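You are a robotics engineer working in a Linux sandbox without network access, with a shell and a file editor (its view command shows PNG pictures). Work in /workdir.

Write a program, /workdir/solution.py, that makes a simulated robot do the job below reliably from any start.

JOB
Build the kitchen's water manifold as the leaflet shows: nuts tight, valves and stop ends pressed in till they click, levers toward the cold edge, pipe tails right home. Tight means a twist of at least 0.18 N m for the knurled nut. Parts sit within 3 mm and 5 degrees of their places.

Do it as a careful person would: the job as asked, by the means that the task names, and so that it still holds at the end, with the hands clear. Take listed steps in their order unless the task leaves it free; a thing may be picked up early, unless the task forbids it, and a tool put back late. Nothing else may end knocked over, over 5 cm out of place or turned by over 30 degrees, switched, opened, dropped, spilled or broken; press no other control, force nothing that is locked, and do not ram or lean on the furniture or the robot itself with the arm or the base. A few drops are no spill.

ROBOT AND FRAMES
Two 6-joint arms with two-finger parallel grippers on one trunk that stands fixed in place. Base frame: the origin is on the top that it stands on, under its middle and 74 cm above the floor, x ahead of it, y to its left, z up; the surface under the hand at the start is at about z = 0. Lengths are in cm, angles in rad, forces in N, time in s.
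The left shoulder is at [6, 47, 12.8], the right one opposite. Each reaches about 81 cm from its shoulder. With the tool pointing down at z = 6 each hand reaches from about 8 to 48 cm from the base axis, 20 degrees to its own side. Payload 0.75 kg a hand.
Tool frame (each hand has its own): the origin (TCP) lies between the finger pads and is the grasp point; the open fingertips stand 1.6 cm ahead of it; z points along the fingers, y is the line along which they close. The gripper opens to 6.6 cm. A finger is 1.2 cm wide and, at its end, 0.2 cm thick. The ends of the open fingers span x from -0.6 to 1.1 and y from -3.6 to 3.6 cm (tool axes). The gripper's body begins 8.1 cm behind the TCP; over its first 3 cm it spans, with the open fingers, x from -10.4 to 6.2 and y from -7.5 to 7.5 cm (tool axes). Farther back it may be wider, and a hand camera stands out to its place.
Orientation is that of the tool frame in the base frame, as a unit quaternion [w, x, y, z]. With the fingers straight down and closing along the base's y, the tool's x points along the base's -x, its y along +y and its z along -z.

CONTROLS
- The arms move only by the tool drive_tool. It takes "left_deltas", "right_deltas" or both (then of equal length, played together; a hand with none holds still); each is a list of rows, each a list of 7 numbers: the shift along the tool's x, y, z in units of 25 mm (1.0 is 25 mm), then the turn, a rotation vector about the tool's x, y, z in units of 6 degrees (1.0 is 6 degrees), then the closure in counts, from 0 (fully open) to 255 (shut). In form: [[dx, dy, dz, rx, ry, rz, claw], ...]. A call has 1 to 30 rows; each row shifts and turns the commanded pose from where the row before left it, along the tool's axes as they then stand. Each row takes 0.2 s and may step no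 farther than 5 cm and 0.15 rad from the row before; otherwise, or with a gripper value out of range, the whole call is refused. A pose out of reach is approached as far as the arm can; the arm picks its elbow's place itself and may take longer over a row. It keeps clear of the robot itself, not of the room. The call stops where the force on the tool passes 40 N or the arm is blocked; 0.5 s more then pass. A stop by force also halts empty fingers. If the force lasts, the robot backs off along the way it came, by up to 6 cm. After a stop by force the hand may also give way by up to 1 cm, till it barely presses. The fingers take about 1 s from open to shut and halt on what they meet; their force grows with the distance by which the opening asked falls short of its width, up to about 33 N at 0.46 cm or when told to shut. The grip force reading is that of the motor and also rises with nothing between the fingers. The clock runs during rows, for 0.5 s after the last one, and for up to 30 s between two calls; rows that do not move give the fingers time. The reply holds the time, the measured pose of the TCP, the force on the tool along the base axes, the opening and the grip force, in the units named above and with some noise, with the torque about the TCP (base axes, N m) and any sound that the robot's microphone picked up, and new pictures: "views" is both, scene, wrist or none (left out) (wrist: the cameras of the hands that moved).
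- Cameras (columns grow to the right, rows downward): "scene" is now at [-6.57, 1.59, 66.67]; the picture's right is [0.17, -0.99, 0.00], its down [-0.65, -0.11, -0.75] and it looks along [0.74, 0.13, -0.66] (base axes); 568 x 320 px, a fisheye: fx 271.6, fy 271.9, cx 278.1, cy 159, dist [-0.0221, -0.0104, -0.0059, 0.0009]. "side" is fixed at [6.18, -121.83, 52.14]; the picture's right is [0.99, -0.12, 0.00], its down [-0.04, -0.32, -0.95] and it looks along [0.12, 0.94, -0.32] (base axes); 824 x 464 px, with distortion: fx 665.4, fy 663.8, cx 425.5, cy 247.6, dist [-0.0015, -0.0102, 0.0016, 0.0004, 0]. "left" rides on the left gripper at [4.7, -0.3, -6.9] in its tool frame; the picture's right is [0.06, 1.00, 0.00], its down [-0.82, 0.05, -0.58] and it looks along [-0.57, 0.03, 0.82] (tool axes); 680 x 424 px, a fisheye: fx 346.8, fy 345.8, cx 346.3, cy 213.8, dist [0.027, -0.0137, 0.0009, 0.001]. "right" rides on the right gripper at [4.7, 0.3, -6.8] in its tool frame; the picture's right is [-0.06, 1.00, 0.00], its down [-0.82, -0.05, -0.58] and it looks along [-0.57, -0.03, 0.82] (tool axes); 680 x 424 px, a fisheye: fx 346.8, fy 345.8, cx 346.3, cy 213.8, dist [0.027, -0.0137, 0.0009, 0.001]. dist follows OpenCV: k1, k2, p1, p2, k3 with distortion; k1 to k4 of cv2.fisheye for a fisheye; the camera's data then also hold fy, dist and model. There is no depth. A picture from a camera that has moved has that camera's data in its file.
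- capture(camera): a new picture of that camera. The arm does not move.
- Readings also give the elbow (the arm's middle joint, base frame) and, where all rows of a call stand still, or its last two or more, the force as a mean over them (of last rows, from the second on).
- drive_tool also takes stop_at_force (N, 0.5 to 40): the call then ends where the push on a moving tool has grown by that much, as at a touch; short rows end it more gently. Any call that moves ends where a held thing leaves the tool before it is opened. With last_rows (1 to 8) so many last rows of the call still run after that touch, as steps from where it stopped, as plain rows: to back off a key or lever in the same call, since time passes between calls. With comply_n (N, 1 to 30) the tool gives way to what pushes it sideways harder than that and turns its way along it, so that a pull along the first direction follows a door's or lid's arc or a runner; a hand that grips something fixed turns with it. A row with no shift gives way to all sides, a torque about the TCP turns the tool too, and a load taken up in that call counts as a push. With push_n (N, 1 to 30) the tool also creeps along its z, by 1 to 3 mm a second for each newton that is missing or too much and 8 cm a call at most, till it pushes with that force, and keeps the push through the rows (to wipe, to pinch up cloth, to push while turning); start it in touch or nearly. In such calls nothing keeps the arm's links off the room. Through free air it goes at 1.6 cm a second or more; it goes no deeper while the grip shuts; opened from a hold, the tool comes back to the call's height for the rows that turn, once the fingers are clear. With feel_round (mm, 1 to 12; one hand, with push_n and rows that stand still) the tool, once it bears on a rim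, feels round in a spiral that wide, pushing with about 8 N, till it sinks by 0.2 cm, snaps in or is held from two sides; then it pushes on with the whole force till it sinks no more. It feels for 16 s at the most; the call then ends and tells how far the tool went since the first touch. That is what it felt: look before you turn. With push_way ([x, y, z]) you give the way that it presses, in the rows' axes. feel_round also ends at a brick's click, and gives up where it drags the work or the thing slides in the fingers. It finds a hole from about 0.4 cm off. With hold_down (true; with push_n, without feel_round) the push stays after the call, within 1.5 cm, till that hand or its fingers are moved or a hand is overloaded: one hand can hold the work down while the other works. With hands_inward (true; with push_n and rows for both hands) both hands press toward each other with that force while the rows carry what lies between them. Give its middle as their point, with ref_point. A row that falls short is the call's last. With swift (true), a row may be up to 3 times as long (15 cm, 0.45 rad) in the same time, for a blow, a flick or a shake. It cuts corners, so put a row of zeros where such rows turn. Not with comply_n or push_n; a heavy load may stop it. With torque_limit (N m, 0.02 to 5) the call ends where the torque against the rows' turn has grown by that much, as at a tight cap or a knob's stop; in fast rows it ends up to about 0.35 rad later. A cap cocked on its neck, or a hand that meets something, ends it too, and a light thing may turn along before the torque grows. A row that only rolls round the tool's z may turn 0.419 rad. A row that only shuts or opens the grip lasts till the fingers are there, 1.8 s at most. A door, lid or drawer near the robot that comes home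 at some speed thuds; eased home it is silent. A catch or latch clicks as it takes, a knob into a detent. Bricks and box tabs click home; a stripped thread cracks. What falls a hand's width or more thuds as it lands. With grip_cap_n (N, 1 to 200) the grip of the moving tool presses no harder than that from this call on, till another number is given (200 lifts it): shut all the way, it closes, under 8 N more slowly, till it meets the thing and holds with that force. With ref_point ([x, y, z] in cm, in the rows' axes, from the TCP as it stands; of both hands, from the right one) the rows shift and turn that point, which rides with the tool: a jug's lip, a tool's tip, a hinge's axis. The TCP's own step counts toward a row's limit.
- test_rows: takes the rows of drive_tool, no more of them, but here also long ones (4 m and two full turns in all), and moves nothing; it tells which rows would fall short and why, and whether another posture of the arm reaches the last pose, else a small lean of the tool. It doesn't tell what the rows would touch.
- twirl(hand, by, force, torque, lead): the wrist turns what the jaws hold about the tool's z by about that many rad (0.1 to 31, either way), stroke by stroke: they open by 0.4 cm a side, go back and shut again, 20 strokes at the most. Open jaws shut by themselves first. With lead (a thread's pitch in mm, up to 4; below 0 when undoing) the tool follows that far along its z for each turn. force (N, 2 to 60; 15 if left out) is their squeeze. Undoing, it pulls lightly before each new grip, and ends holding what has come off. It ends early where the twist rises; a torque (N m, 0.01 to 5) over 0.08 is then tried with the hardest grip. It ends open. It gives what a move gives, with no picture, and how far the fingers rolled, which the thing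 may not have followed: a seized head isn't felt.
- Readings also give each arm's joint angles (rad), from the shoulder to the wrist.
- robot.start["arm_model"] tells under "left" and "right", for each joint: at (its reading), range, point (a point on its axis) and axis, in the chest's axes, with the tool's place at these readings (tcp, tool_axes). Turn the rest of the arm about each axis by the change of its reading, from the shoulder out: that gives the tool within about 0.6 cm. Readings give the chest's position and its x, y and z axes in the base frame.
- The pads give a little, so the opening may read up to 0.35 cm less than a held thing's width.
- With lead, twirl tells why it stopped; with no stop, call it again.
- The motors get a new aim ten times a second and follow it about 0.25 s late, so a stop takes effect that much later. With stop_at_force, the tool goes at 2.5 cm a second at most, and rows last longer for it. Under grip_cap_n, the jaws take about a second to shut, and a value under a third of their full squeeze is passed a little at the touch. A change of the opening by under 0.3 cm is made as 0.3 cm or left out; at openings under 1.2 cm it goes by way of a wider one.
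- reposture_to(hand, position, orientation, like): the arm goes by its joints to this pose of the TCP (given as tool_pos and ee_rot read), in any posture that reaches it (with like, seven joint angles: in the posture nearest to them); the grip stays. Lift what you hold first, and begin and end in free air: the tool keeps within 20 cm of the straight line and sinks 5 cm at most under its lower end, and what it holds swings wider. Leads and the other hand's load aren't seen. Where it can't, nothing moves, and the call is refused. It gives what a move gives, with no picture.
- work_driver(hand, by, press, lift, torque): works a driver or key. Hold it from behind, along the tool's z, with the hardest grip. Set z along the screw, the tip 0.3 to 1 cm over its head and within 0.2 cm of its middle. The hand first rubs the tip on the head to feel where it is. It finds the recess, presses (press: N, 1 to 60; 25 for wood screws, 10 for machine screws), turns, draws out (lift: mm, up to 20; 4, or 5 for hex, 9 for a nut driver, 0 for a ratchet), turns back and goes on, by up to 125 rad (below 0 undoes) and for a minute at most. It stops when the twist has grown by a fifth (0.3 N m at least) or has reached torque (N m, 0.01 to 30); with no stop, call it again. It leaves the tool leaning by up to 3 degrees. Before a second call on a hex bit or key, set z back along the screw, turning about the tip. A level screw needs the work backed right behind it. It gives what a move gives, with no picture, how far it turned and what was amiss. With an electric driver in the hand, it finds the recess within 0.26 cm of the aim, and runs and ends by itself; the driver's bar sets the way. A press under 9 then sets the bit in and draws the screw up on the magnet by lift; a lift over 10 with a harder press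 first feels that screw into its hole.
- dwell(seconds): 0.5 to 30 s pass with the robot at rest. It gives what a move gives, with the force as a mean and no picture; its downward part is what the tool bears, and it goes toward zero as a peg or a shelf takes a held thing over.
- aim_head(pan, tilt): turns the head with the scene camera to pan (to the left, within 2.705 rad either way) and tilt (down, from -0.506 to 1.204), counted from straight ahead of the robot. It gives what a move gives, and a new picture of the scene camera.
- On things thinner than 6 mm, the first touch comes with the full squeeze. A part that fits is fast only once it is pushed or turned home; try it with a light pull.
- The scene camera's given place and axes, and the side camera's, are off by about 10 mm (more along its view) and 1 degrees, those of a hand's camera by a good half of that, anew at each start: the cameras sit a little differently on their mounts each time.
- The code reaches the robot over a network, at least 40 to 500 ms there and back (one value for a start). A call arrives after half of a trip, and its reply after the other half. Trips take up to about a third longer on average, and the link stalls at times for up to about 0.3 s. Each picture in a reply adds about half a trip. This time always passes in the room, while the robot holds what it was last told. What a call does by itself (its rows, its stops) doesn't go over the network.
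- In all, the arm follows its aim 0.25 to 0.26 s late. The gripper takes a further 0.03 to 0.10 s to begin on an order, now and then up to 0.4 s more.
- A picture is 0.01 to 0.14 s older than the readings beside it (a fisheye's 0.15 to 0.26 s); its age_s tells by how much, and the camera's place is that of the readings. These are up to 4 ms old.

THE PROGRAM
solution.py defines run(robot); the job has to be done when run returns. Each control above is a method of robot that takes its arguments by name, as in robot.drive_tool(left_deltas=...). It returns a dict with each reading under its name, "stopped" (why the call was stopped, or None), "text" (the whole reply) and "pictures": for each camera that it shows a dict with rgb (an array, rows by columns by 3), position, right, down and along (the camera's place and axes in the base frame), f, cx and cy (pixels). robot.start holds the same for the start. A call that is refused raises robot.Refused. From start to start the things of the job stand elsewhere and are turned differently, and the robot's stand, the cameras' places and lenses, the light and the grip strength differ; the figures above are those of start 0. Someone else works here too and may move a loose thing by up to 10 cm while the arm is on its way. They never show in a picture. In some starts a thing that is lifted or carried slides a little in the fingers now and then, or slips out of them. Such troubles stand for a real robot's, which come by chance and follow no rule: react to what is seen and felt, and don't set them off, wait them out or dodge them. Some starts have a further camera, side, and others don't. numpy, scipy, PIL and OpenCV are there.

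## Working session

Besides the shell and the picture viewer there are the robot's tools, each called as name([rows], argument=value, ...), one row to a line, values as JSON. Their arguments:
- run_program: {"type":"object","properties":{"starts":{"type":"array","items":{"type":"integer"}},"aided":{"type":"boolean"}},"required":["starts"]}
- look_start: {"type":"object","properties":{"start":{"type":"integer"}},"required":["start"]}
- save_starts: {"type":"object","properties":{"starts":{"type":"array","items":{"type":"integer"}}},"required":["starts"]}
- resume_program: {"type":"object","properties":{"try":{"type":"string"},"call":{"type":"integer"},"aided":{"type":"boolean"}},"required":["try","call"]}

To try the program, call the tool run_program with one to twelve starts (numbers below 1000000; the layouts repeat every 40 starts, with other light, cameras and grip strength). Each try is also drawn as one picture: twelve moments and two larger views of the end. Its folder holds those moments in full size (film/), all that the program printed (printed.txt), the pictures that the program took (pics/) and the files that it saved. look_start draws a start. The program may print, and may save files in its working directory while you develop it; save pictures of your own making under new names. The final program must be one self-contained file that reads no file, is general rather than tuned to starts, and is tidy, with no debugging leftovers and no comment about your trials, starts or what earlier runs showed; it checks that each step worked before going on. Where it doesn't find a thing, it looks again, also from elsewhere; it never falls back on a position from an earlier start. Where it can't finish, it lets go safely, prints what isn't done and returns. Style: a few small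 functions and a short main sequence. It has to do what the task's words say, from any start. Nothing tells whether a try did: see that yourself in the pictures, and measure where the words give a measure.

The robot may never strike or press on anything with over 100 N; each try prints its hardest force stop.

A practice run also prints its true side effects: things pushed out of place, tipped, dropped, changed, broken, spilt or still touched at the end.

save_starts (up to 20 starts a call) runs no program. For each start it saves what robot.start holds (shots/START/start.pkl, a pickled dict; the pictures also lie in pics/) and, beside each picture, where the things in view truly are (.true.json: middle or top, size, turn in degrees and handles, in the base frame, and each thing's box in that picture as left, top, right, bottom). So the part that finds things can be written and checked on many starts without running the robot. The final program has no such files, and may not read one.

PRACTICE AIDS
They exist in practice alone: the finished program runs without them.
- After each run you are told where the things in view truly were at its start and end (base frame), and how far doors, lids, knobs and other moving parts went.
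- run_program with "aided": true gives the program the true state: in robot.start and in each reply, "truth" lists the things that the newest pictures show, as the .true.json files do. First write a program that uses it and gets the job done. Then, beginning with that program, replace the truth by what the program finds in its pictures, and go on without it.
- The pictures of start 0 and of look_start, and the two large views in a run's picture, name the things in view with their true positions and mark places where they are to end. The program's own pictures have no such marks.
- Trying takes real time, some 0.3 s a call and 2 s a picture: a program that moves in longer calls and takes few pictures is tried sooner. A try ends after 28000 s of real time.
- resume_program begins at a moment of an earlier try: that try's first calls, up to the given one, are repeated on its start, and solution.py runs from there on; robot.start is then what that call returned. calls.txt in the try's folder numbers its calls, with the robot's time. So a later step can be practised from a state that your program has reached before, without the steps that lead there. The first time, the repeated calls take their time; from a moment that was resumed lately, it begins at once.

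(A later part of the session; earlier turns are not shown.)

```bash
cd /workdir; cat src/d_sight.py src/e_arm.py
```

```text
# ---------------------------------------------------------------- sight

def picture_pose(picture):
    u, _, v = np.linalg.svd(np.array([picture["right"], picture["down"], picture["along"]]).T)
    return shift(*picture["position"]) @ turn(*Rotation.from_matrix(u @ v).as_rotvec())


def contrast(inner, outer):
    """Weights of red, green and blue that tell one colour from another beside it, whatever the shade."""
    a, b = unit(np.array(COLOURS[inner], float)), unit(np.array(COLOURS[outer or "wood"], float))
    if inner == outer:
        return np.zeros(3)
    if inner in ("black", "hole"):
        return -b / 2
    if outer in ("black", "hole"):
        return a / 2
    return unit(a - (a @ b) * b)


class View:
    """A hand camera's picture, with the readings that belong to it."""

    def __init__(self, arm):
        self.arm, self.joints, self.reading, self.opening = arm, arm.joints, arm.reading, arm.opening
        self.picture = arm.reply["pictures"][arm.side]
        self.rgb = self.picture["rgb"].astype(np.float32)
        self.told, self.likenesses = picture_pose(self.picture), {}
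        self.place()

    def place(self):
        correction = self.arm.correction(self.joints)
        self.pose, self.tool = correction @ self.told @ self.arm.mount, correction @ self.reading
        self.fingers = Thing("fingers", fingers(self.opening), self.tool)
        self.clear = self.shows(np.indices(self.rgb.shape[:2])[::-1].transpose(1, 2, 0)).astype(np.float32)
        for solid in self.fingers.solids:
            rim = self.pixels(apply(self.tool, solid.outline(apply(inv(self.tool), self.pose[:3, 3]), 0.02)[0]))
            if len(rim):
                cv2.fillPoly(self.clear, [rim.astype(np.int32)], 0)

    def pixels(self, points):
        p, local = self.picture, (points - self.pose[:3, 3]) @ self.pose[:3, :3]
        radius = norm(local[..., :2], axis=-1, keepdims=True) + 1e-9
        angle = np.arctan2(radius, local[..., 2:])
        bent = angle * np.polyval([*p["dist"][::-1], 1], np.minimum(angle, 1.4) ** 2)
        return local[..., :2] * bent / radius * (p["f"], p["fy"]) + (p["cx"], p["cy"])

    def shows(self, pixels):
        size = np.array(self.rgb.shape[1::-1])
        return ((pixels > 4) & (pixels < size - 5)).all(-1) & (norm(pixels - size / 2, axis=-1) < 0.53 * size[0])

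    def sample(self, pixels, image=None):
        return cv2.remap(self.rgb if image is None else image, pixels.astype(np.float32), None, cv2.INTER_LINEAR,
                         borderMode=cv2.BORDER_REPLICATE)

    def cast(self, points, things):
        """For the rays toward these points: the solids that they meet first, and how far away."""
        solids, runs = [None], [np.full(len(points), 1e3)]
        for thing in things:
            eye = apply(inv(thing.pose), self.pose[:3, 3])
            rays = unit(points - self.pose[:3, 3]) @ thing.pose[:3, :3]
            solids += thing.solids
            runs += [solid.entry(eye, rays) for solid in thing.solids]
        return np.array(solids)[np.argmin(runs, 0)], np.min(runs, 0)


class Edges:
    """The visible outline of a thing in one view, and where the picture has it."""

    def __init__(self, view, thing, others):
        self.view = view
        eye, focal = apply(inv(thing.pose), view.pose[:3, 3]), view.picture["f"]
        sharp = [solid for solid in thing.solids if solid.sharp]
        outlines = [solid.outline(eye, 4 / focal) for solid in sharp]
        owners = np.repeat(sharp, [len(points) for points, _ in outlines])
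        points, normals = (np.vstack(column) for column in zip(*outlines))
        depth = norm(points - eye, axis=1)
        aside = normals * depth[:, None] / focal
        scene = [thing, *others] + [view.fingers] * (thing.name != "fingers")
        inner, _ = view.cast(apply(thing.pose, points - 1.5 * aside), scene)
        outer, run = view.cast(apply(thing.pose, points + 2 * aside), scene)
        weights = np.array([contrast(a.colour, b and b.colour) for a, b in zip(owners, outer)]).reshape(-1, 3)
        keep = (inner == owners) & (run > depth - 0.6) & weights.any(1)
        keep &= view.shows(view.pixels(apply(thing.pose, points)))
        self.points, self.aside, self.weights, self.owners = points[keep], aside[keep], weights[keep], owners[keep]
        self.scale = focal / np.median(depth) if len(depth) else 1

    def seek(self, pose, reach):
        """Looks for the strongest edge within reach (cm) of each point."""
        self.targets = self.view.pixels(apply(pose, self.points))
        self.normals = unit(self.view.pixels(apply(pose, self.points + self.aside)) - self.targets)
        self.width = max(2.0, reach * self.scale)
        self.found = np.zeros(len(self.points), bool)
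        if not len(self.points):
            return
        steps = np.arange(-self.width - 2, self.width + 2.01, 0.5)
        lines = self.targets[:, None] + steps[:, None] * self.normals[:, None]
        along = self.normals[:, None, ::-1] * (1, -1)
        profile = np.einsum("nlc,nc->nl", sum(self.view.sample(lines + k * along) for k in (-1, 0, 1)), self.weights)
        slope = cv2.GaussianBlur(np.gradient(profile, axis=1) / -1.5, (9, 1), 1.4)[:, 3:-3]
        peaks = (slope[:, 1:-1] >= slope[:, :-2]) & (slope[:, 1:-1] >= slope[:, 2:])
        best = np.argmax(slope[:, 1:-1] * peaks * (1 - 0.4 * abs(steps[4:-4]) / self.width), 1)
        before, peak, after = (slope[np.arange(len(best)), best + k] for k in range(3))
        offset = steps[4 + best] + np.clip(0.25 * (before - after) / (before - 2 * peak + after - 1e-9), -0.5, 0.5)
        self.targets = self.targets + offset[:, None] * self.normals
        self.found = (peak > 2) & (peak >= before) & (peak >= after)

    def misses(self, pose):
        return ((self.view.pixels(apply(pose, self.points)) - self.targets) * self.normals).sum(1)[self.found]


def fit(thing, views, others, give, reach=0.7, frame=None):
    """A copy of the thing, moved till its outline lies on the pictures' edges; give tells how freely it may turn
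    about and shift along the frame's axes, or its own. Its support is the share of the outline that was found."""
    def misses(six):
        return np.concatenate([edge.misses(frame @ step(six) @ local) for edge in edges])

    frame = thing.pose if frame is None else frame
    fitted, local, six = thing.at(thing.pose), inv(frame) @ thing.pose, np.zeros(6)
    for share in (1, 0.7, 0.4, 0.2, 0.1, 0.1):
        edges = [Edges(view, fitted, others) for view in views]
        for edge in edges:
            edge.seek(fitted.pose, share * reach)
        slack = np.concatenate([np.full(edge.found.sum(), max(0.6, edge.width / 4)) for edge in edges])
        for _ in range(4):
            six, fitted.certainty = improve(misses, six, np.array(give), slack)
        fitted.pose = frame @ step(six) @ local
    fitted.seen = sum(len(edge.points) for edge in edges)
    fitted.support = (abs(misses(six)) < 2 * slack).sum() / (fitted.seen + 5)
    return fitted


def best_fit(thing, view, others, give, frame, poses=(), enough=0):
    """The better of a wide and a narrow fit. Where its support is not enough, the thing is also sought at the poses."""
    def attempt(pose, reach=0.7):
        return fit(thing.at(pose), [view], others, give, reach, frame)

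    near = max((attempt(thing.pose, reach) for reach in (0.7, 0.25)), key=lambda seen: seen.support)
    far = max(map(attempt, poses), key=lambda seen: seen.support) if near.support < enough else near
    return far if far.support > near.support + 0.08 and far.seen > near.seen / 2 else near


def lever_turn(part, view, others):
    """The turn about its axis that brings a valve's lever to where the view surely shows it; else no turn."""
    if LEVER[0] not in part.solids or abs(unit(part.pose[:3, 3] - view.pose[:3, 3]) @ part.pose[:3, 0]) > 0.7:
        return np.eye(4)
    body, offers = Thing("body", part.solids[:-len(LEVER)], part.pose), [(0.3, 0)]
    for angle in np.arange(-45, 46, 9) * DEG:
        seen = fit(Thing("lever", LEVER, part.pose @ turn(z=angle)), [view], [body, *others],
                   (0.001, 0.001, 0.15, 0.02, 0.02, 0.02), 0.35)
        angle = gap(part.pose, seen.pose)[2]
        offers.append((seen.support - 0.15 * abs(angle), angle))
    note("  lever", max(offers)[0], max(offers)[1] / DEG)
    return turn(z=max(offers)[1])


def likeness(view, colour):
    """A picture that is 1 where the view has this colour, and 0 where it has not."""
    if colour not in view.likenesses:
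        red, green, blue = np.log(cv2.GaussianBlur(view.rgb, (0, 0), 0.7) + 15).transpose(2, 0, 1)
        warm, cool = red - green, blue - green
        around = cv2.medianBlur(np.uint8(np.clip(128 + 200 * (cool - warm), 0, 255)), 61) / 200 - 0.64
        bright = cv2.medianBlur(np.uint8(40 * red), 61) / 40
        tests = {"red": [warm - 0.5, 2 * (cool + 0.35)], "blue": [cool - warm - 0.6],
                 "copper": [warm - 0.42, -0.25 - cool], "brass": [-0.7 - cool, 0.6 - warm],
                 "white": [np.maximum(1.5 * (cool - warm - around - 0.1), 3 * (blue - np.log(260))),
                           0.35 - abs(cool - warm), green - bright + 0.5],
                 "black": [bright - 0.45 - red, 0.4 - abs(cool - warm)],
                 "hole": [np.maximum(bright - 0.35 - green, warm - 0.42)]}[colour]
        view.likenesses[colour] = np.clip(0.5 + np.min(tests, 0) / 0.25, 0, 1).astype(np.float32)
    return view.likenesses[colour]


def filling(views, colour, points):
    """How well each point of a grid has the colour in the views that show it, steep views counting most."""
    total, seen = 0, 0.01
    for view in views:
        pixels = view.pixels(points)
        weight = view.sample(pixels, view.clear) * unit(points - view.pose[:3, 3])[..., 2] ** 6
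        total, seen = total + weight * view.sample(pixels, likeness(view, colour)), seen + weight
    return (total / seen).astype(np.float32)


def search(thing, marks, views, area, yaws, count):
    """Likely poses of a thing that may be shifted within the area and turned by any of the yaws.
    Each mark is a colour and a height at which the thing is cut and compared with the views."""
    cell = 0.25
    half = int((max(norm(apply(thing.pose, s.corners)[:, :2], axis=1).max() for s in thing.solids) + 1) / cell)
    own = np.stack(np.meshgrid(*[np.arange(-half, half + 1) * cell] * 2), -1)
    floor = np.stack(np.meshgrid(*(np.arange(low - half * cell, high + half * cell, cell) for low, high in area)), -1)
    scores = 0
    for colour, height in marks:
        inside = (thing.distance(np.insert(own, 2, height, -1), colour) < 0).astype(np.float32)
        rim = cv2.dilate(inside, cv2.getStructuringElement(cv2.MORPH_ELLIPSE, (9, 9))) - inside
        pattern, filled = inside / inside.sum() - rim / rim.sum(), filling(views, colour, np.insert(floor, 2, height, -1))
        turned = (cv2.warpAffine(pattern, cv2.getRotationMatrix2D((half, half), -yaw / DEG, 1), pattern.shape) for yaw in yaws)
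        scores = scores + np.array([cv2.matchTemplate(filled, one, cv2.TM_CCORR) for one in turned]) / len(marks)
    best, found = scores.max(0), []
    while len(found) < count and best.max() > 0.15:
        row, column = np.unravel_index(best.argmax(), best.shape)
        yaw = yaws[scores[:, row, column].argmax()]
        found.append((best.max(), shift(*floor[row + half, column + half]) @ turn(z=yaw) @ thing.pose))
        cv2.circle(best, (int(column), int(row)), 7, 0, -1)
    return found


# ---------------------------------------------------------------- arms

UPPER, FORE, HAND, CRANK = np.hypot(5.95, 30), 30.0, 19.975, np.arctan2(5.95, 30)
JOINT_LOW = np.array([-2.9, -1.2, 0.45, -2.2, 0.3, -2.98])
JOINT_HIGH = np.array([2.9, 1.18, 2.8, 2.2, 2.14, 2.98])
DRAG = np.array([0.17, 0.96, 0.35, 0.14, 0.19, 0.2]) * DEG
HOOK = np.array([0.9, 1.0, 1.2, 1.1, 1.1, 1.1]) * DEG
STIFFNESS = np.array([100, 290, 370, 50, 60, 12]) * 100.0
SHOULDER = np.array([0, 1, 0, 0, 0, 0])
ROW_UNITS = np.array([6 * DEG] * 3 + [2.5] * 3)
OVERREACH, MOST_TRIM, TRIM_GAIN = 0.07, 2 * DEG, 0.6 + 0.4 * SHOULDER
FULL_OPENING, CAMERA = 6.6, np.array([4.7, 0, -6.8])


def lower_limits(load):
    """The joints' lower limits. With a manifold the elbow has to stay well bent, or its friction reads as a blow."""
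    return JOINT_LOW + (0, 0, 0.4 * bool(load and "manifold" in load.name), 0, 0, 0)


class Arm:
    """One arm. Its readings are corrected by joint offsets and a camera mount that calibrate() finds,
    and its commands lead each joint by the friction that it drags and the load that bends it."""

    def __init__(self, robot, side):
        self.robot, self.side, self.sign = robot, side, 1 if side == "left" else -1
        self.shoulder, self.home = np.array([6.0, 47.0 * self.sign, 12.8]), hand_pose((34, 52 * self.sign, 27), 0)
        self.offsets, self.mount = np.zeros(6), np.eye(4)
        self.claw, self.held, self.hold, self.width, self.clicked = 0, None, None, 0.0, False
        self.take(robot.start)
        self.restart()

    def take(self, reply):
        w, x, y, z = reply[self.side + "_ee_rot"]
        self.reading = shift(*reply[self.side + "_tool_pos"]) @ turn(*Rotation.from_quat([x, y, z, w]).as_rotvec())
        self.joints = np.delete(reply[self.side + "_joint angles"], 2)
        self.opening, self.reply = reply[self.side + "_opening"], reply
        self.twist = -self.reading[:3, 2] @ reply[self.side + "_wrist_torque"]
        self.force = np.array(reply[self.side + "_force"])
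        self.clicked |= any(line.startswith("heard") and "snap" in line for line in reply["text"].splitlines())
        if self.held:
            self.held.pose = self.pose @ inv(self.hold)

    def restart(self):
        self.command, self.aim, self.known = self.reading, self.joints, False
        self.lead, self.trim, self.press = np.zeros(6), np.zeros(6), 0.0

    def heed(self, reply):
        """Takes the reply to a move; returns why the arm stopped short, or None."""
        self.take(reply)
        if reply["stopped"]:
            note("  STOP", reply["stopped"][:70], self.pose[:3, 3])
            self.restart()
        if self.held and self.opening < self.width - 0.6:
            name, self.held = self.held.name, None
            raise Mishap(f"the {name} slipped out of the fingers")
        return reply["stopped"]

    def reposture(self, command):
        """Goes by the joints to a command that is near; returns whether the robot has taken it."""
        x, y, z, w = Rotation.from_matrix(command[:3, :3]).as_quat()
        try:
            reply = self.robot.reposture_to(hand=self.side, position=command[:3, 3].tolist(),
                                            orientation=[w, x, y, z], like=np.insert(self.joints, 2, 0).tolist())
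        except self.robot.Refused as why:
            note("  REFUSED", str(why)[:200])
            return False
        self.command = command
        self.heed(reply)
        return True

    def align(self):
        """Tells the robot the command afresh, as it drifts over many rows and is lost at a stop."""
        if not self.known:
            self.command, self.known = self.reading, True
        self.reposture(self.command)

    def forward(self, q):
        s = -self.sign
        return (shift(*self.shoulder) @ turn(z=s * q[0]) @ turn(y=q[1]) @ shift(5.95, 0, 30) @ turn(y=q[2])
                @ shift(z=FORE) @ turn(z=s * q[3]) @ turn(y=q[4]) @ turn(z=s * q[5]) @ shift(z=HAND))

    def pose_at(self, q):
        return self.forward(q + self.offsets)

    def joints_for(self, poses):
        x, y, z = np.moveaxis(poses[..., :3, 3] - HAND * poses[..., :3, 2] - self.shoulder, -1, 0)
        swing, s = np.arctan2(y, x), -self.sign
        bend = np.arccos(np.clip((x * x + y * y + z * z - UPPER ** 2 - FORE ** 2) / (2 * UPPER * FORE), -1, 1))
        rise = np.arctan2(np.hypot(x, y), z) - np.arctan2(FORE * np.sin(bend), UPPER + FORE * np.cos(bend))
        east, north, up = np.moveaxis(poses[..., :3, :3], (-2, -1), (0, 1))
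        out, across = east * np.cos(swing) + north * np.sin(swing), north * np.cos(swing) - east * np.sin(swing)
        cos, sin = np.cos(rise + bend), np.sin(rise + bend)
        under, along = out * cos - up * sin, out * sin + up * cos
        return np.stack([s * swing, rise - CRANK, bend + CRANK, s * np.arctan2(across[2], under[2]),
                         np.arccos(np.clip(along[2], -1, 1)), s * np.arctan2(along[1], -along[0])], -1) - self.offsets

    def room(self, poses, load=None):
        """How far (rad) the joints stay inside their working range at these poses; below 0 is out of reach."""
        q = self.joints_for(poses)
        return np.minimum(q - lower_limits(load), JOINT_HIGH - q).min(-1)

    def within_reach(self, pose, slack=0.0):
        """The pose, drawn toward the shoulder if the arm is too short for it."""
        inward = unit((self.shoulder - pose[:3, 3]) * (1, 1, 0))
        least = lower_limits(self.held)[2] - slack
        while self.joints_for(pose)[2] < least and inward @ (self.shoulder - pose[:3, 3]) > 20:
            pose = shift(*inward / 4) @ pose
        return pose

    def sag(self, q, press=0.0):
        """How far the arm's weight, less the force with which it presses down, bends each joint."""
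        def energy(q):
            tool = self.pose_at(q)
            return 480 * np.cos(q[1] + CRANK) + (10.6 - press) * tool[2, 3] - 8.1 * HAND * tool[2, 2]
        return (energy(q) - np.array([energy(q + nudge) for nudge in 1e-4 * np.eye(6)])) / 1e-4 / STIFFNESS

    def correction(self, q):
        return self.pose_at(q) @ inv(self.forward(q))

    @property
    def pose(self):
        return self.correction(self.joints) @ self.reading

    def at_home(self):
        return norm(self.pose[:3, 3] - self.home[:3, 3]) < 5

    def path(self, goals, pace=3.0):
        """Joint angles, a row each, along straight lines through the goals where the joints allow it."""
        rows = [self.aim]
        for goal in goals:
            a, b, start = rows[-1], self.joints_for(goal), self.pose_at(rows[-1])
            count = int(np.ceil(max(norm(goal[:3, 3] - start[:3, 3]) / pace, abs(b - a).sum() / 0.25,
                                    norm(gap(start, goal)[:3]) / 0.1, abs(b - a)[5] / 0.1, 1)))
            shares = np.linspace(0, 1, count + 1)[1:, None]
            swung = a + shares * (b - a)
            straight = np.array([self.pose_at(q) for q in swung])
            straight[:, :3, 3] = start[:3, 3] + shares * (goal[:3, 3] - start[:3, 3])
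            rows += list(self.joints_for(straight) if self.room(straight).min() > -0.05 else swung)
        return rows[1:]

    def drive(self, rows, views="none", **options):
        deltas = {self.side + "_deltas": [[*map(float, row), self.claw] for row in rows]}
        return self.heed(self.robot.drive_tool(**deltas, views=views, **options))

    def aim_at(self, q):
        """Takes the joint angles as the new aim; returns the command that gets the arm there.
        A joint that gives way to its load drags the more, the greater that load is."""
        self.lead, self.aim = np.clip(self.lead + (q - self.aim) / (0.15 * DEG), -1, 1), q
        strain = 0.3 * self.sag(q) - 0.27 * DEG * SHOULDER
        return self.forward(q + DRAG * self.lead + strain * (1 + self.lead) + self.trim - self.sag(q, self.press))

    def glide(self, q):
        """Goes by the joints to angles that are near, which is more exact than going by rows."""
        self.known = True
        if not self.reposture(self.aim_at(q)):
            self.follow([q])
        elif not self.known:
            raise Mishap(f"the {self.side} arm met something")

    def follow(self, path, rest=0, views="none", **options):
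        """Goes along the joint angles. Returns whether the torque limit, if one is given, ended the move."""
        if not self.known:
            self.align()
        rows = []
        for q in [*path, *[path[-1]] * rest]:
            first, six = self.command, gap(self.command, self.aim_at(q))
            count = int(np.ceil(max(norm(six[:3]) / 0.145, norm(six[3:]) / 4.8, 1)))
            for share in np.linspace(0, 1, count + 1)[1:]:
                rows.append(np.roll(gap(self.command, first @ step(share * six)) / ROW_UNITS, 3))
                self.command = first @ step(share * six)
        for first in range(0, len(rows), 30):
            if stop := self.drive(rows[first:first + 30], views if first + 30 >= len(rows) else "none", **options):
                if "torque grew" not in stop:
                    raise Mishap(f"the {self.side} arm met something")
                return True
        return False

    def move(self, *goals, pace=3.0, **options):
        self.follow(self.path([self.within_reach(goal, OVERREACH) for goal in goals], pace), **options)

    def settle(self, goal, way, tolerance, point=(0, 0, 0), slack=0.3):
        """Brings a point of the tool to its place, within the tolerance across the way and the slack along it,
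        with each joint ready to go on against the way. While it misses, it backs off along the way and comes again."""
        if self.room(goal, self.held) < -OVERREACH:
            raise Mishap(f"the {self.side} arm does not reach its place")
        q = self.joints_for(goal)
        away = q - self.joints_for(shift(*-way) @ goal)
        self.follow(self.path([goal], 1.2))
        for _ in range(4):
            miss = apply(self.pose, point) - apply(goal, point)
            note("  settle", miss, (q - self.joints) / DEG, self.trim / DEG)
            if norm(np.cross(miss, way)) < tolerance and abs(miss @ way) < slack:
                break
            hook = np.maximum(HOOK, abs(away)) * np.where(abs(away) > 0.2 * DEG, np.sign(away), np.where(self.lead > 0, -1, 1))
            shortfall = (q - self.joints) * (self.lead * hook < -0.5 * HOOK)
            self.trim = np.clip(self.trim + TRIM_GAIN * shortfall, -MOST_TRIM, MOST_TRIM)
            for share in 1, 0.3, 0:
                self.glide(q + share * hook)
        if norm(apply(self.pose, point) - apply(goal, point)) > 0.8:
            raise Mishap(f"the {self.side} arm does not get to its place")

    def wound(self, q):
        """How far the hand is rolled in the sense that tightens."""
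        return -self.sign * q[5]

    def wind(self, angle, about=(0, 0, 0), **options):
        """Rolls the hand to this angle, keeping a point of the tool where it is."""
        end, centre = np.r_[self.aim[:5], -self.sign * angle], apply(self.pose_at(self.aim), about)
        poses = map(self.pose_at, np.linspace(self.aim, end, 2 + int(norm(end - self.aim) / 0.13))[1:])
        return self.follow([self.joints_for(shift(*centre - apply(pose, about)) @ pose) for pose in poses], **options)

    def nudge(self, angle):
        """Turns the command a little about the hand's axis."""
        self.command = self.command @ turn(z=angle)
        self.drive([(0, 0, 0, 0, 0, angle / ROW_UNITS[0])])

    def bear(self, force):
        """Presses straight down with this force, and no other, from where the hand stands.
        Only the shoulder is led past its friction, so the other joints hold still."""
        self.aim = np.where(SHOULDER, self.joints, self.aim) if self.press and force else self.joints
        self.lead, self.trim, self.press = np.sign(force) * SHOULDER, np.zeros(6), force
        self.follow([self.aim], rest=1)

    def grip(self, opening, views="none"):
        self.claw = int(round(255 * np.clip(1 - opening / FULL_OPENING, 0, 1)))
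        self.drive(np.zeros((2, 6)), views)
```

```bash
cd /workdir; cat src/f_calib.py src/g_kinds.py src/h_bench.py
```

```text
# ---------------------------------------------------------------- calibration

WORKPLACE = np.array([28.0, 4.0, 0.0])
PLATE_MARKS = [("red", 0.81), ("blue", 0.81)]
MOUNT_SPREAD = np.array([0.5 * DEG] * 3 + [0.5, 0.5, 1.0])
OFFSET_SPREAD = np.array([1.2, 0.4, 0.4, 3, 3, 3]) * DEG


def sight_fingers(view):
    starts = [view.fingers.at(view.tool @ shift(x, 0, z)) for x in (-0.7, 0.7) for z in (-1.6, 0, 1.6)]
    return max((fit(start, [view], [], [0.02] * 3 + [1] * 3, 1.0) for start in starts), key=lambda f: f.support)


def sight_plate(view, guess, doubt, yaws):
    area = [(middle - doubt, middle + doubt) for middle in guess.pose[:2, 3]]
    poses = search(guess.at(np.eye(4)), PLATE_MARKS, [view], area, yaws, 3)
    fits = [fit(guess.at(pose), [view], [], [0.1] * 3 + [2] * 3, 0.9) for _, pose in poses]
    return max((f for f in fits if f.support > 0.7 and f.seen > 100), key=lambda f: f.support * f.seen, default=None)


def adjust(arms, plate, sightings):
    """Finds the joint offsets, the camera mounts and the plate's pose that explain the sightings best."""
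    def settle(x):
        plate.pose = flat @ shift(*x[:2]) @ turn(z=x[2])
        for arm, own in zip(arms, x[3:].reshape(-1, 12)):
            arm.offsets, arm.mount = own[:6], step(own[6:])

    def misses(x):
        settle(x)
        return np.concatenate([
            root @ gap(view.told @ view.arm.mount @ seen,
                       view.reading if name == "fingers" else inv(view.arm.correction(view.joints)) @ plate.pose)
            for view, name, seen, root in sightings])

    flat = shift(*plate.pose[:2, 3]) @ turn(z=heading(plate.pose[:, 0]))
    spread = np.concatenate([[10, 10, 0.5]] + [OFFSET_SPREAD, MOUNT_SPREAD] * len(arms))
    x = np.zeros(len(spread))
    for _ in range(8):
        x, _ = improve(lambda x: misses(x) / 6, x, spread, 0.4)
    return misses(x)


def sighting(view, thing):
    floor = np.diag([0.1 * DEG] * 3 + [0.02] * 3) ** 2
    doubt = inv(thing.certainty + 1e-3 * np.eye(6)) + floor
    return view, thing.name, inv(view.pose) @ thing.pose, np.linalg.cholesky(inv(doubt)).T


def facing(target, azimuth, lean, distance, roll=0.0, slant=0.34):
    """A tool pose whose camera sees the target this far away, and by the slant off the fingers' direction."""
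    pose = hand_pose((0, 0, 0), azimuth, lean) @ turn(x=roll)
    return shift(*(target - apply(pose, CAMERA + distance * np.array([-np.sin(slant), 0, np.cos(slant)])))) @ pose


TOUR = [(0, .45, 0), (-.7, .1, .3), (-1.5, -.1, -.3), (-1.6, .4, .2), (-.6, -.4, 0), (0, .1, -.35), (.7, -.3, .3),
        (1.6, .1, -.3), (1.5, -.4, .2), (.7, .5, 0), (.2, .6, .3), (-.4, .6, -.3)]


def calibrate(arms):
    """Each hand looks at its own fingers, and at the plate from many sides. Returns the plate."""
    board, sightings, known = Thing("plate", plate(), shift(*WORKPLACE)), [], False
    for arm in arms:
        arm.move(arm.home)
    for arm in arms:
        views = []
        for swing, lean, roll in TOUR * 2:
            middle = board.pose[:3, 3]
            goal = arm.within_reach(facing(middle, heading(middle - arm.shoulder) + swing, lean, 27, roll))
            if len(views) == len(TOUR) or arm.room(goal) < 0 or (goal @ shift(z=-HAND))[0, 3] < 14:
                continue
            arm.move(goal, rest=2, views="wrist")
            view = View(arm)
            if len(views) < 2:
                sightings.append(sighting(view, sight_fingers(view)))
                adjust(arms, board, sightings)
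                view.place()
            yaws = heading(board.pose[:, 0]) + np.arange(-8, 9, 4) * DEG if known else np.arange(0, 360, 5) * DEG
            seen = sight_plate(view, board, 7 if known else 20, yaws)
            if seen:
                board.pose, known = seen.pose, True
                views.append(view)
                sightings.append(sighting(view, seen))
                misses = adjust(arms, board, sightings)
                note("cal", arm.side, round(seen.support, 2), seen.seen, np.median(abs(misses)), abs(misses).max())
        arm.move(arm.home)
    return board


# ---------------------------------------------------------------- kinds of parts

HOLD = np.dtype([("pose", float, (4, 4)), ("width", float), ("price", float)])
SPARE, PAD = 1.0, (0.3, 0, 0.9)
ROUND, ENDS = turns(15), turns(180)
FROM_ABOVE = np.array([0, 8, -8, 16, -16, 24, -24, 32, -32, 42, -42]) * DEG
FROM_ASIDE = np.array([90, -90, 75, -75, 105, -105]) * DEG
FROM_BELOW, ON_BOSS = [np.pi], 42.5 * DEG
PEG_FEET = {"red valve": 1.2, "blue valve": 1.2, "stop end": 1.2, "pipe": 0.8}


def lying(radius, length, roll=0, tilt=np.pi / 2):
    return shift(z=radius) @ turn(y=tilt) @ turn(z=roll) @ shift(z=-length / 2)


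def overturned(height):
    return shift(z=height) @ turn(x=np.pi)


def pinches(point, width, azimuths, leans, pad=PAD, price=0):
    """Holds that bring a place on the pads to a point of the part: the tool's pose in the part's frame, the width
    and a price. Leaning back costs extra, as the part then hides its seat from the camera."""
    return [(hand_pose(point, azimuth, lean) @ inv(shift(*pad)), width, price + 0.6 * (-1 < lean < -0.2))
            for azimuth in azimuths for lean in leans]


class Kind:
    """A part's shape and number, the turns that leave it the same, the ways to hold it, and the ways it may rest:
    each of these is a pose with marks and yaws for search()."""

    def __init__(self, name, solids, count, symmetry, pinches, rests):
        self.name, self.solids, self.count, self.pinches, self.rests = name, solids, count, pinches, rests
        self.symmetry = np.array([turn(z=angle) for angle in symmetry])
        self.points = skin(solids, 0.8)

    @cached_property
    def holds(self):
        shape = Thing(self.name, self.solids, np.eye(4))
        return np.array([(pose, width, price) for pose, width, price in self.pinches
                         if all(shape.distance(apply(pose, hand_points(width + spare))).min() > 0.08
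                                for spare in (0.4, SPARE))], HOLD)


def manifold_kind(name, colour):
    return Kind(name, manifold(colour), 1, [0],
                [hold for x in (0, -1.5, 1.5, -3, 3) for hold in pinches((x, 0, 1), 2.6, ENDS, FROM_ABOVE, price=abs(x) / 3)],
                [(shift(z=0.6), [(colour, 4.7), (colour, 2.3), ("brass", 2)], turns(3))])


def valve_kind(colour):
    over_lever = [end + angle * DEG for end in ENDS for angle in (-24, -12, 0, 12, 24)]
    return Kind(colour + " valve", valve(colour), 3, [0],
                pinches((0, 0, 4.4), 2.6, ROUND, FROM_ABOVE)
                + [hold for z in (2.8, 5.75) for hold in pinches((0, 0, z), 2.6, ROUND, FROM_ASIDE)]
                + pinches((0, -0.5, 3), 3.6, over_lever, FROM_ASIDE, (0.3, 0, 0.6))
                + pinches((0, 0, 0.3), 1.5, ROUND, [*FROM_ASIDE[:2], *FROM_BELOW]),
                [(shift(z=1.2), [(colour, 7.1), ("white", 5.8)], turns(15))]
                + [(lying(1.3, 6, roll * DEG), [(colour, 1.3), ("white", 0.7)], turns(10)) for roll in (20, 160)])


KINDS = {kind.name: kind for kind in (
    manifold_kind("hot manifold", "red"), manifold_kind("cold manifold", "blue"), valve_kind("red"), valve_kind("blue"),
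    Kind("clamp", clamp(), 2, ENDS,
         [hold for x in (0, -1.5, 1.5) for hold in pinches((x, 0, 1.15), 2.0, ENDS, FROM_ABOVE, price=abs(x) / 4)]
         + [hold for x in (-4, 4) for hold in pinches((x, 0, 1.15), 2.0, ENDS, FROM_ABOVE, (0.3, 0, 1.25), 1.2)]
         + [hold for x in (-3, 3) for hold in pinches((x, 0, 1.15), 2.0, ENDS, FROM_BELOW, (0.4, 0, 1.4))],
         [(shift(z=0.4), [("white", 1.79)], turns(5, 180)), (overturned(1.8), [("white", 0.89)], turns(5, 180))]),
    Kind("nut", nut(), 2, ROUND,
         pinches((0, 0, 1.05), 2.4, ROUND, [0, *FROM_ASIDE[:2], *FROM_BELOW, 0.6, -0.6], (0.2, 0, 0.95)),
         [(shift(z=0.4), [("black", 1.5)], [0]), (overturned(2), [("black", 1)], [0]),
          (lying(1.5, 2.1), [("black", 1.5)], turns(20)), (lying(1.5, 2.1, 0, ON_BOSS), [("black", 1.6)], turns(20))]),
    Kind("stop end", stop_end(), 2, ROUND,
         pinches((0, 0, 2.35), 2.4, ROUND, [*FROM_ABOVE, *FROM_ASIDE[:2]])
         + pinches((0, 0, 0.4), 1.5, ROUND, [*FROM_ASIDE[:2], *FROM_BELOW]),
         [(shift(z=1.2), [("black", 4.1)], [0]), (shift(), [("black", 2.8)], [0]),
          (overturned(3), [("black", 1.4)], [0]), (lying(1.2, 4), [("black", 1.2)], turns(20))]),
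    Kind("pipe", pipe(), 6, ROUND,
         [hold for z in (4.3, 5.2) for hold in pinches((0, 0, z), 1.5, ROUND, FROM_ABOVE[FROM_ABOVE > -0.2], price=z / 3 - 1.4)]
         + pinches((0, 0, 2.5), 1.5, ROUND, FROM_ASIDE, (0.3, 0, 1.05)),
         [(shift(z=0.8), [("copper", 7.7), ("copper", 5), ("copper", 3)], [0]),
          (lying(0.75, 7), [("copper", 0.75)], turns(10, 180))]))}


# ---------------------------------------------------------------- the bench and what is on it

# A seat's place is given on the plate. A part that is let down into it with the force may stop this much short.
# It is home when it looks no more than this much too high or, where no such height is given, when it has clicked.
NUTS, PUSH_FITS = 3, 4
Seat = namedtuple("Seat", "step name x y z yaw force short high")
SEATS = ([Seat(1, name, 0, y, FLOOR, 0, 6, 0.55, 0.28) for name, y in (("hot manifold", ROW), ("cold manifold", -ROW))]
         + [Seat(2, "clamp", x, 0, 3.1, np.pi / 2, 7, 0.5, 0.42) for x in (-STUD, STUD)]
         + [Seat(3, "nut", x, 0, 4.5, 0, 7, 1.4, 0.72) for x in (-STUD, STUD)]
         + [Seat(4, name, x, y, 4.28, 0, 12, 0.92, None)
            for name, y in (("red valve", ROW), ("blue valve", -ROW)) for x in PORTS[:3]]
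         + [Seat(5, "stop end", PORTS[3], y, 4.28, 0, 12, 0.92, None) for y in (ROW, -ROW)]
         + [Seat(6, "pipe", x, y, 8.3, 0, 7, 0.8, 0.3) for y in (ROW, -ROW) for x in PORTS[:3]])

AREA = ((8, 56), (-60, 64))
LOOKOUTS = {"left": [(43, 50, -90), (29, 53, -90), (32, 40, -90), (32, 27, -80), (24, 12, -55), (32, 4, -20),
                     (29, 34, -20), (42, 43, 0)],
            "right": [(27, -48, 85), (27, -35, 90), (27, -22, 80), (24, -6, 60), (32, -12, -30), (25, -24, 35), (29, -40, 10)]}
ROBOT = ([rod(4.7, (0, 4.5)), rod(3.7, (0, 11))]
         + [block((-20, 2 - k / 2), (-1.9, 1.9), (0, 12 + 1.5 * k)) for k in range(20)]
         + [rod(radius, (0, top), at=shift(6, y)) for y in (47, -47) for radius, top in ((10.3, 2), (9.3, 14), (5, 40))])
TRAY_AND_LEAFLET = ([block((11, 32), (-17, 13), (0, 7)), block((14, 30), (-15, 11), (7, 11))]
                    + [block((17.5 + x, 40), (16, 51), (0, 1.43 * (x + 1))) for x in range(14)])


def middle(thing):
    return apply(thing.pose, (thing.low + thing.high) / 2)


def upright(thing):
    return thing.pose[2, 2] > 0.9


def lowest(part):
    return apply(part.pose, KINDS[part.name].points)[:, 2].min()


def best_views(views, point, count=3):
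    def worth(view):
        return view.sample(view.pixels(point[None, None]), view.clear)[0, 0] * unit(point - view.pose[:3, 3])[2] ** 6
    return sorted(views, key=worth, reverse=True)[:count]


def collides(thing, others):
    """Whether the core of the thing is in one of the others, or the core of one of those in it."""
    return any(b.distance(apply(a.pose, np.linspace(a.low, a.high, 11)[3:8])).min() < 0.1
               for near in others for a, b in ((thing, near), (near, thing)))


class Bench:
    """What is known of the things on the bench."""

    def __init__(self, arms):
        self.arms, self.failures = arms, 0
        self.fixtures = [Thing("robot", ROBOT, np.eye(4))]
        self.plate, self.rack, self.loose, self.fitted = None, None, [], {}

    def assembly(self):
        return [self.plate, *self.fitted.values()]

    def things(self, *but):
        return [thing for thing in [*self.assembly(), self.rack, *self.loose] if thing and thing not in but]

    def obstacles(self, *but):
        return self.things(*but) + self.fixtures

    def missing(self, name):
        return KINDS[name].count - sum(thing.name == name for thing in self.things())

    def seat_pose(self, seat):
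        return self.plate.pose @ shift(seat.x, seat.y, seat.z) @ turn(z=seat.yaw)

    def due_seats(self):
        """The empty seats of the leaflet's first unfinished step, those farthest from the rack's arm first."""
        empty = [seat for seat in SEATS if seat not in self.fitted]
        return sorted((seat for seat in empty if seat.step == empty[0].step),
                      key=lambda seat: -norm(self.seat_pose(seat)[:3, 3] - self.arms[1].shoulder))

    def seat_of(self, part):
        """The due seat that the part has entered, if any."""
        for seat in self.due_seats():
            offset = inv(self.seat_pose(seat)) @ part.pose
            near = norm(offset[:2, 3]) < 0.6 and offset[2, 3] < max(1.15, seat.short)
            if seat.name == part.name and offset[2, 2] > 0.98 and near:
                return seat
        return None

    def accept(self, seat, part):
        self.loose.remove(part)
        self.fitted[seat] = part
        for arm in self.arms:
            arm.clicked = False

    def holes(self):
        return apply(self.rack.pose, np.insert(HOLES, 2, 0, 1))

    def bare_spots(self, points, relief, margin=1.5):
        """Poses on the bare bench at which the points stay clear of everything by the margin."""
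        poses = [self.rack.pose @ shift(x, y) @ turn(z=yaw)
                 for x in range(-15, 16, 3) for y in range(-23, 41, 3) for yaw in turns(30)]
        return np.array([pose for pose in poses if relief.headroom(apply(pose, points), margin).min() > -0.1]).reshape(-1, 4, 4)

    def stands(self, kind, relief):
        """The poses in which a part can be set aside: in an empty hole of the rack, or on the bare bench."""
        if kind.name not in PEG_FEET:
            return self.bare_spots(kind.points, relief)
        spots = self.holes()[relief.headroom(self.holes(), 0.6) > -RACK_TOP - 0.1] + PEG_FEET[kind.name] * UP
        return np.array([shift(*spot) @ turn(z=yaw) for spot in spots for yaw in turns(30)]).reshape(-1, 4, 4)

    def may_rest(self, thing, relief):
        standing = upright(thing) and thing.name in PEG_FEET
        if standing and norm((self.holes() - thing.pose[:3, 3]) / (1, 1, 1.8), axis=1).min() < 1.3:
            return True
        heights = relief.headroom(apply(thing.pose, KINDS[thing.name].points))
        return abs(heights.min()) < 0.7 if standing else np.median(heights) > 0 and heights.min() < 1.9

    def confirm(self, guess, views):
        """The guess fitted to the views, or None if they do not bear it out or other things hide most of it."""
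        views, frame = best_views(views, middle(guess)), shift(*middle(guess))
        thing = fit(guess, views, self.things(), (0.06, 0.06, 0.3, 1, 1, 0.4), 0.67 + guess.high[0] / 30, frame)
        thing.support *= min(1, 1.6 * thing.seen / (1 + sum(len(Edges(view, thing, []).points) for view in views)))
        if thing.support < (0.38 if thing.name == "pipe" and upright(thing) else 0.5) or thing.seen < 40:
            return None
        thing.support += 0.1 * (upright(thing) and thing.name != "clamp")
        thing.pose = shift(z=max(0, -lowest(thing))) @ thing.pose
        return thing

    def candidates(self, kind, views, floor):
        """Parts of the kind that seem to rest at about this height. Places that are surely taken are passed over."""
        relief = Relief(self.obstacles(*self.loose))
        for rest, marks, yaws in kind.rests:
            shape, sure = Thing(kind.name, kind.solids, shift(z=floor) @ rest), [*self.loose]
            found = search(shape, [(colour, floor + height) for colour, height in marks], views, AREA, yaws, 80)
            guesses = (guess for guess in (shape.at(pose) for _, pose in found)
                       if self.may_rest(guess, relief) and not collides(guess, sure))
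            for guess in islice(guesses, kind.count + 4):
                if (thing := self.confirm(guess, views)) and self.may_rest(thing, relief):
                    if thing.support > 0.8:
                        sure.append(thing)
                    yield thing

    def expected(self, former, views):
        """Parts that are still where they were last known to rest, and parts that are in the due seats."""
        relief = Relief(self.obstacles())
        seated = [Thing(seat.name, KINDS[seat.name].solids, shift(z=height) @ self.seat_pose(seat))
                  for seat in self.due_seats() for height in (0, 0.8) if self.failures]
        for guess in former + seated:
            thing = self.confirm(guess, views)
            if thing and (self.seat_of(thing) or guess in former and self.may_rest(thing, relief)):
                yield thing

    def find_plate(self, views):
        """Follows the plate, with all that is on it, if it was moved."""
        def attempt(pose):
            return fit(whole.at(pose), best_views(views, pose[:3, 3], 2), [], (0.003, 0.003, 0.1, 1, 1, 0.1))

        whole = joined(self.assembly())
        if attempt(whole.pose).support < 0.4:
            area = [(centre - 14, centre + 14) for centre in whole.pose[:2, 3]]
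            marks = PLATE_MARKS + [("brass", 2.7)] * bool(self.fitted)
            poses = [whole.pose] + [pose for _, pose in search(whole.at(np.eye(4)), marks, views, area, turns(3), 4)]
            self.displace(self.assembly(), max(map(attempt, poses), key=lambda seen: seen.support).pose)

    def find_rack(self, views):
        shape = Thing("rack", rack(), np.eye(4))
        found = search(shape, [("hole", RACK_TOP + 0.01)], views, ((12, 44), (-48, -8)), np.arange(-20, 21, 2) * DEG, 1)
        if not found:
            raise Mishap("the rack is not to be seen")
        if not self.rack:
            self.fixtures.append(Thing("tray and leaflet", TRAY_AND_LEAFLET, found[0][1]))
        self.rack = shape.at(found[0][1])

    def recognise(self, views):
        """Takes the best-supported candidates that do not overlap as the loose parts."""
        self.find_plate(views)
        self.find_rack(views)
        former, self.loose = self.loose, []
        for floor in 0, RACK_TOP, 4:
            found = [thing for kind in KINDS.values() if self.missing(kind.name)
                     for thing in self.candidates(kind, views, floor)]
            for thing in sorted([*found, *self.expected(former, views)] if not floor else found, key=lambda thing: -thing.support):
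                note("   cand", thing.name, thing.support, thing.seen, middle(thing), thing.pose[2, 2])
                rivals = self.loose if self.seat_of(thing) else self.things(self.rack, self.plate)
                perched = floor and Relief(self.loose).headroom(middle(thing) * (1, 1, 0), 0.3) < 0
                if self.missing(thing.name) and not (perched or collides(thing, rivals)) and self.confirm(thing, views):
                    self.loose.append(thing)
        note("SURVEY missing", {name: self.missing(name) for name in KINDS if self.missing(name)})

    def displace(self, things, pose):
        """Moves the things, as one, so that the first has this pose; returns that motion."""
        motion = pose @ inv(things[0].pose)
        for thing in things:
            thing.pose = motion @ thing.pose
        return motion

    def locate(self, things, view):
        """Moves the things, which rest on the bench as one, to where the view shows them, as far as it shows that
        surely; returns the motion."""
        whole = joined(things)
        whole.pose = shift(*whole.pose[:3, 3] * (1, 1, 0.4)) @ turn(z=heading(whole.pose[:, 0]))
        seen = best_fit(whole, view, self.things(*things), (0.003, 0.003, 0.03, 0.5, 0.5, 0.1), whole.pose)
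        sure = np.linalg.solve(seen.certainty + np.diag([1, 1, 1, 600, 600, 1]), seen.certainty @ gap(whole.pose, seen.pose))
        note("  locate", whole.name, seen.support, seen.seen, gap(whole.pose, seen.pose) / U, sure[3:5])
        if seen.support < 0.35 and seen.seen > 15:
            raise Mishap(f"the {whole.name} is not where it was")
        return self.displace(things, whole.pose @ step(sure))

    def centred(self, place, site, view):
        """The place, moved into line with the bore that is to take the part, if the view shows one there."""
        bores = [(apply(thing.pose, solid.middle), thing, solid) for thing in site for solid in thing.solids
                 if solid.colour == "hole" and solid.radius > 0.7]
        for centre, host, bore in bores:
            aside = (place[:3, 3] - centre) * (1, 1, 0)
            if norm(aside) < 0.8:
                rim = [solid for solid in host.solids if solid.distance(bore.middle) < 0.25]
                mouth = Thing("mouth", rim, shift(*aside) @ host.pose)
                behind = [Thing("host", [solid for solid in host.solids if solid not in rim], mouth.pose), *self.things(host)]
                seen = fit(mouth, [view], behind, (0.002, 0.002, 0.002, 0.2, 0.2, 0.02), 0.4, shift(*centre))
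                note("  mouth", seen.support, seen.seen, (seen.pose - mouth.pose)[:3, 3])
                if seen.support > 0.6:
                    return shift(*apply(seen.pose, bore.middle) - centre - aside) @ place
        return place
```

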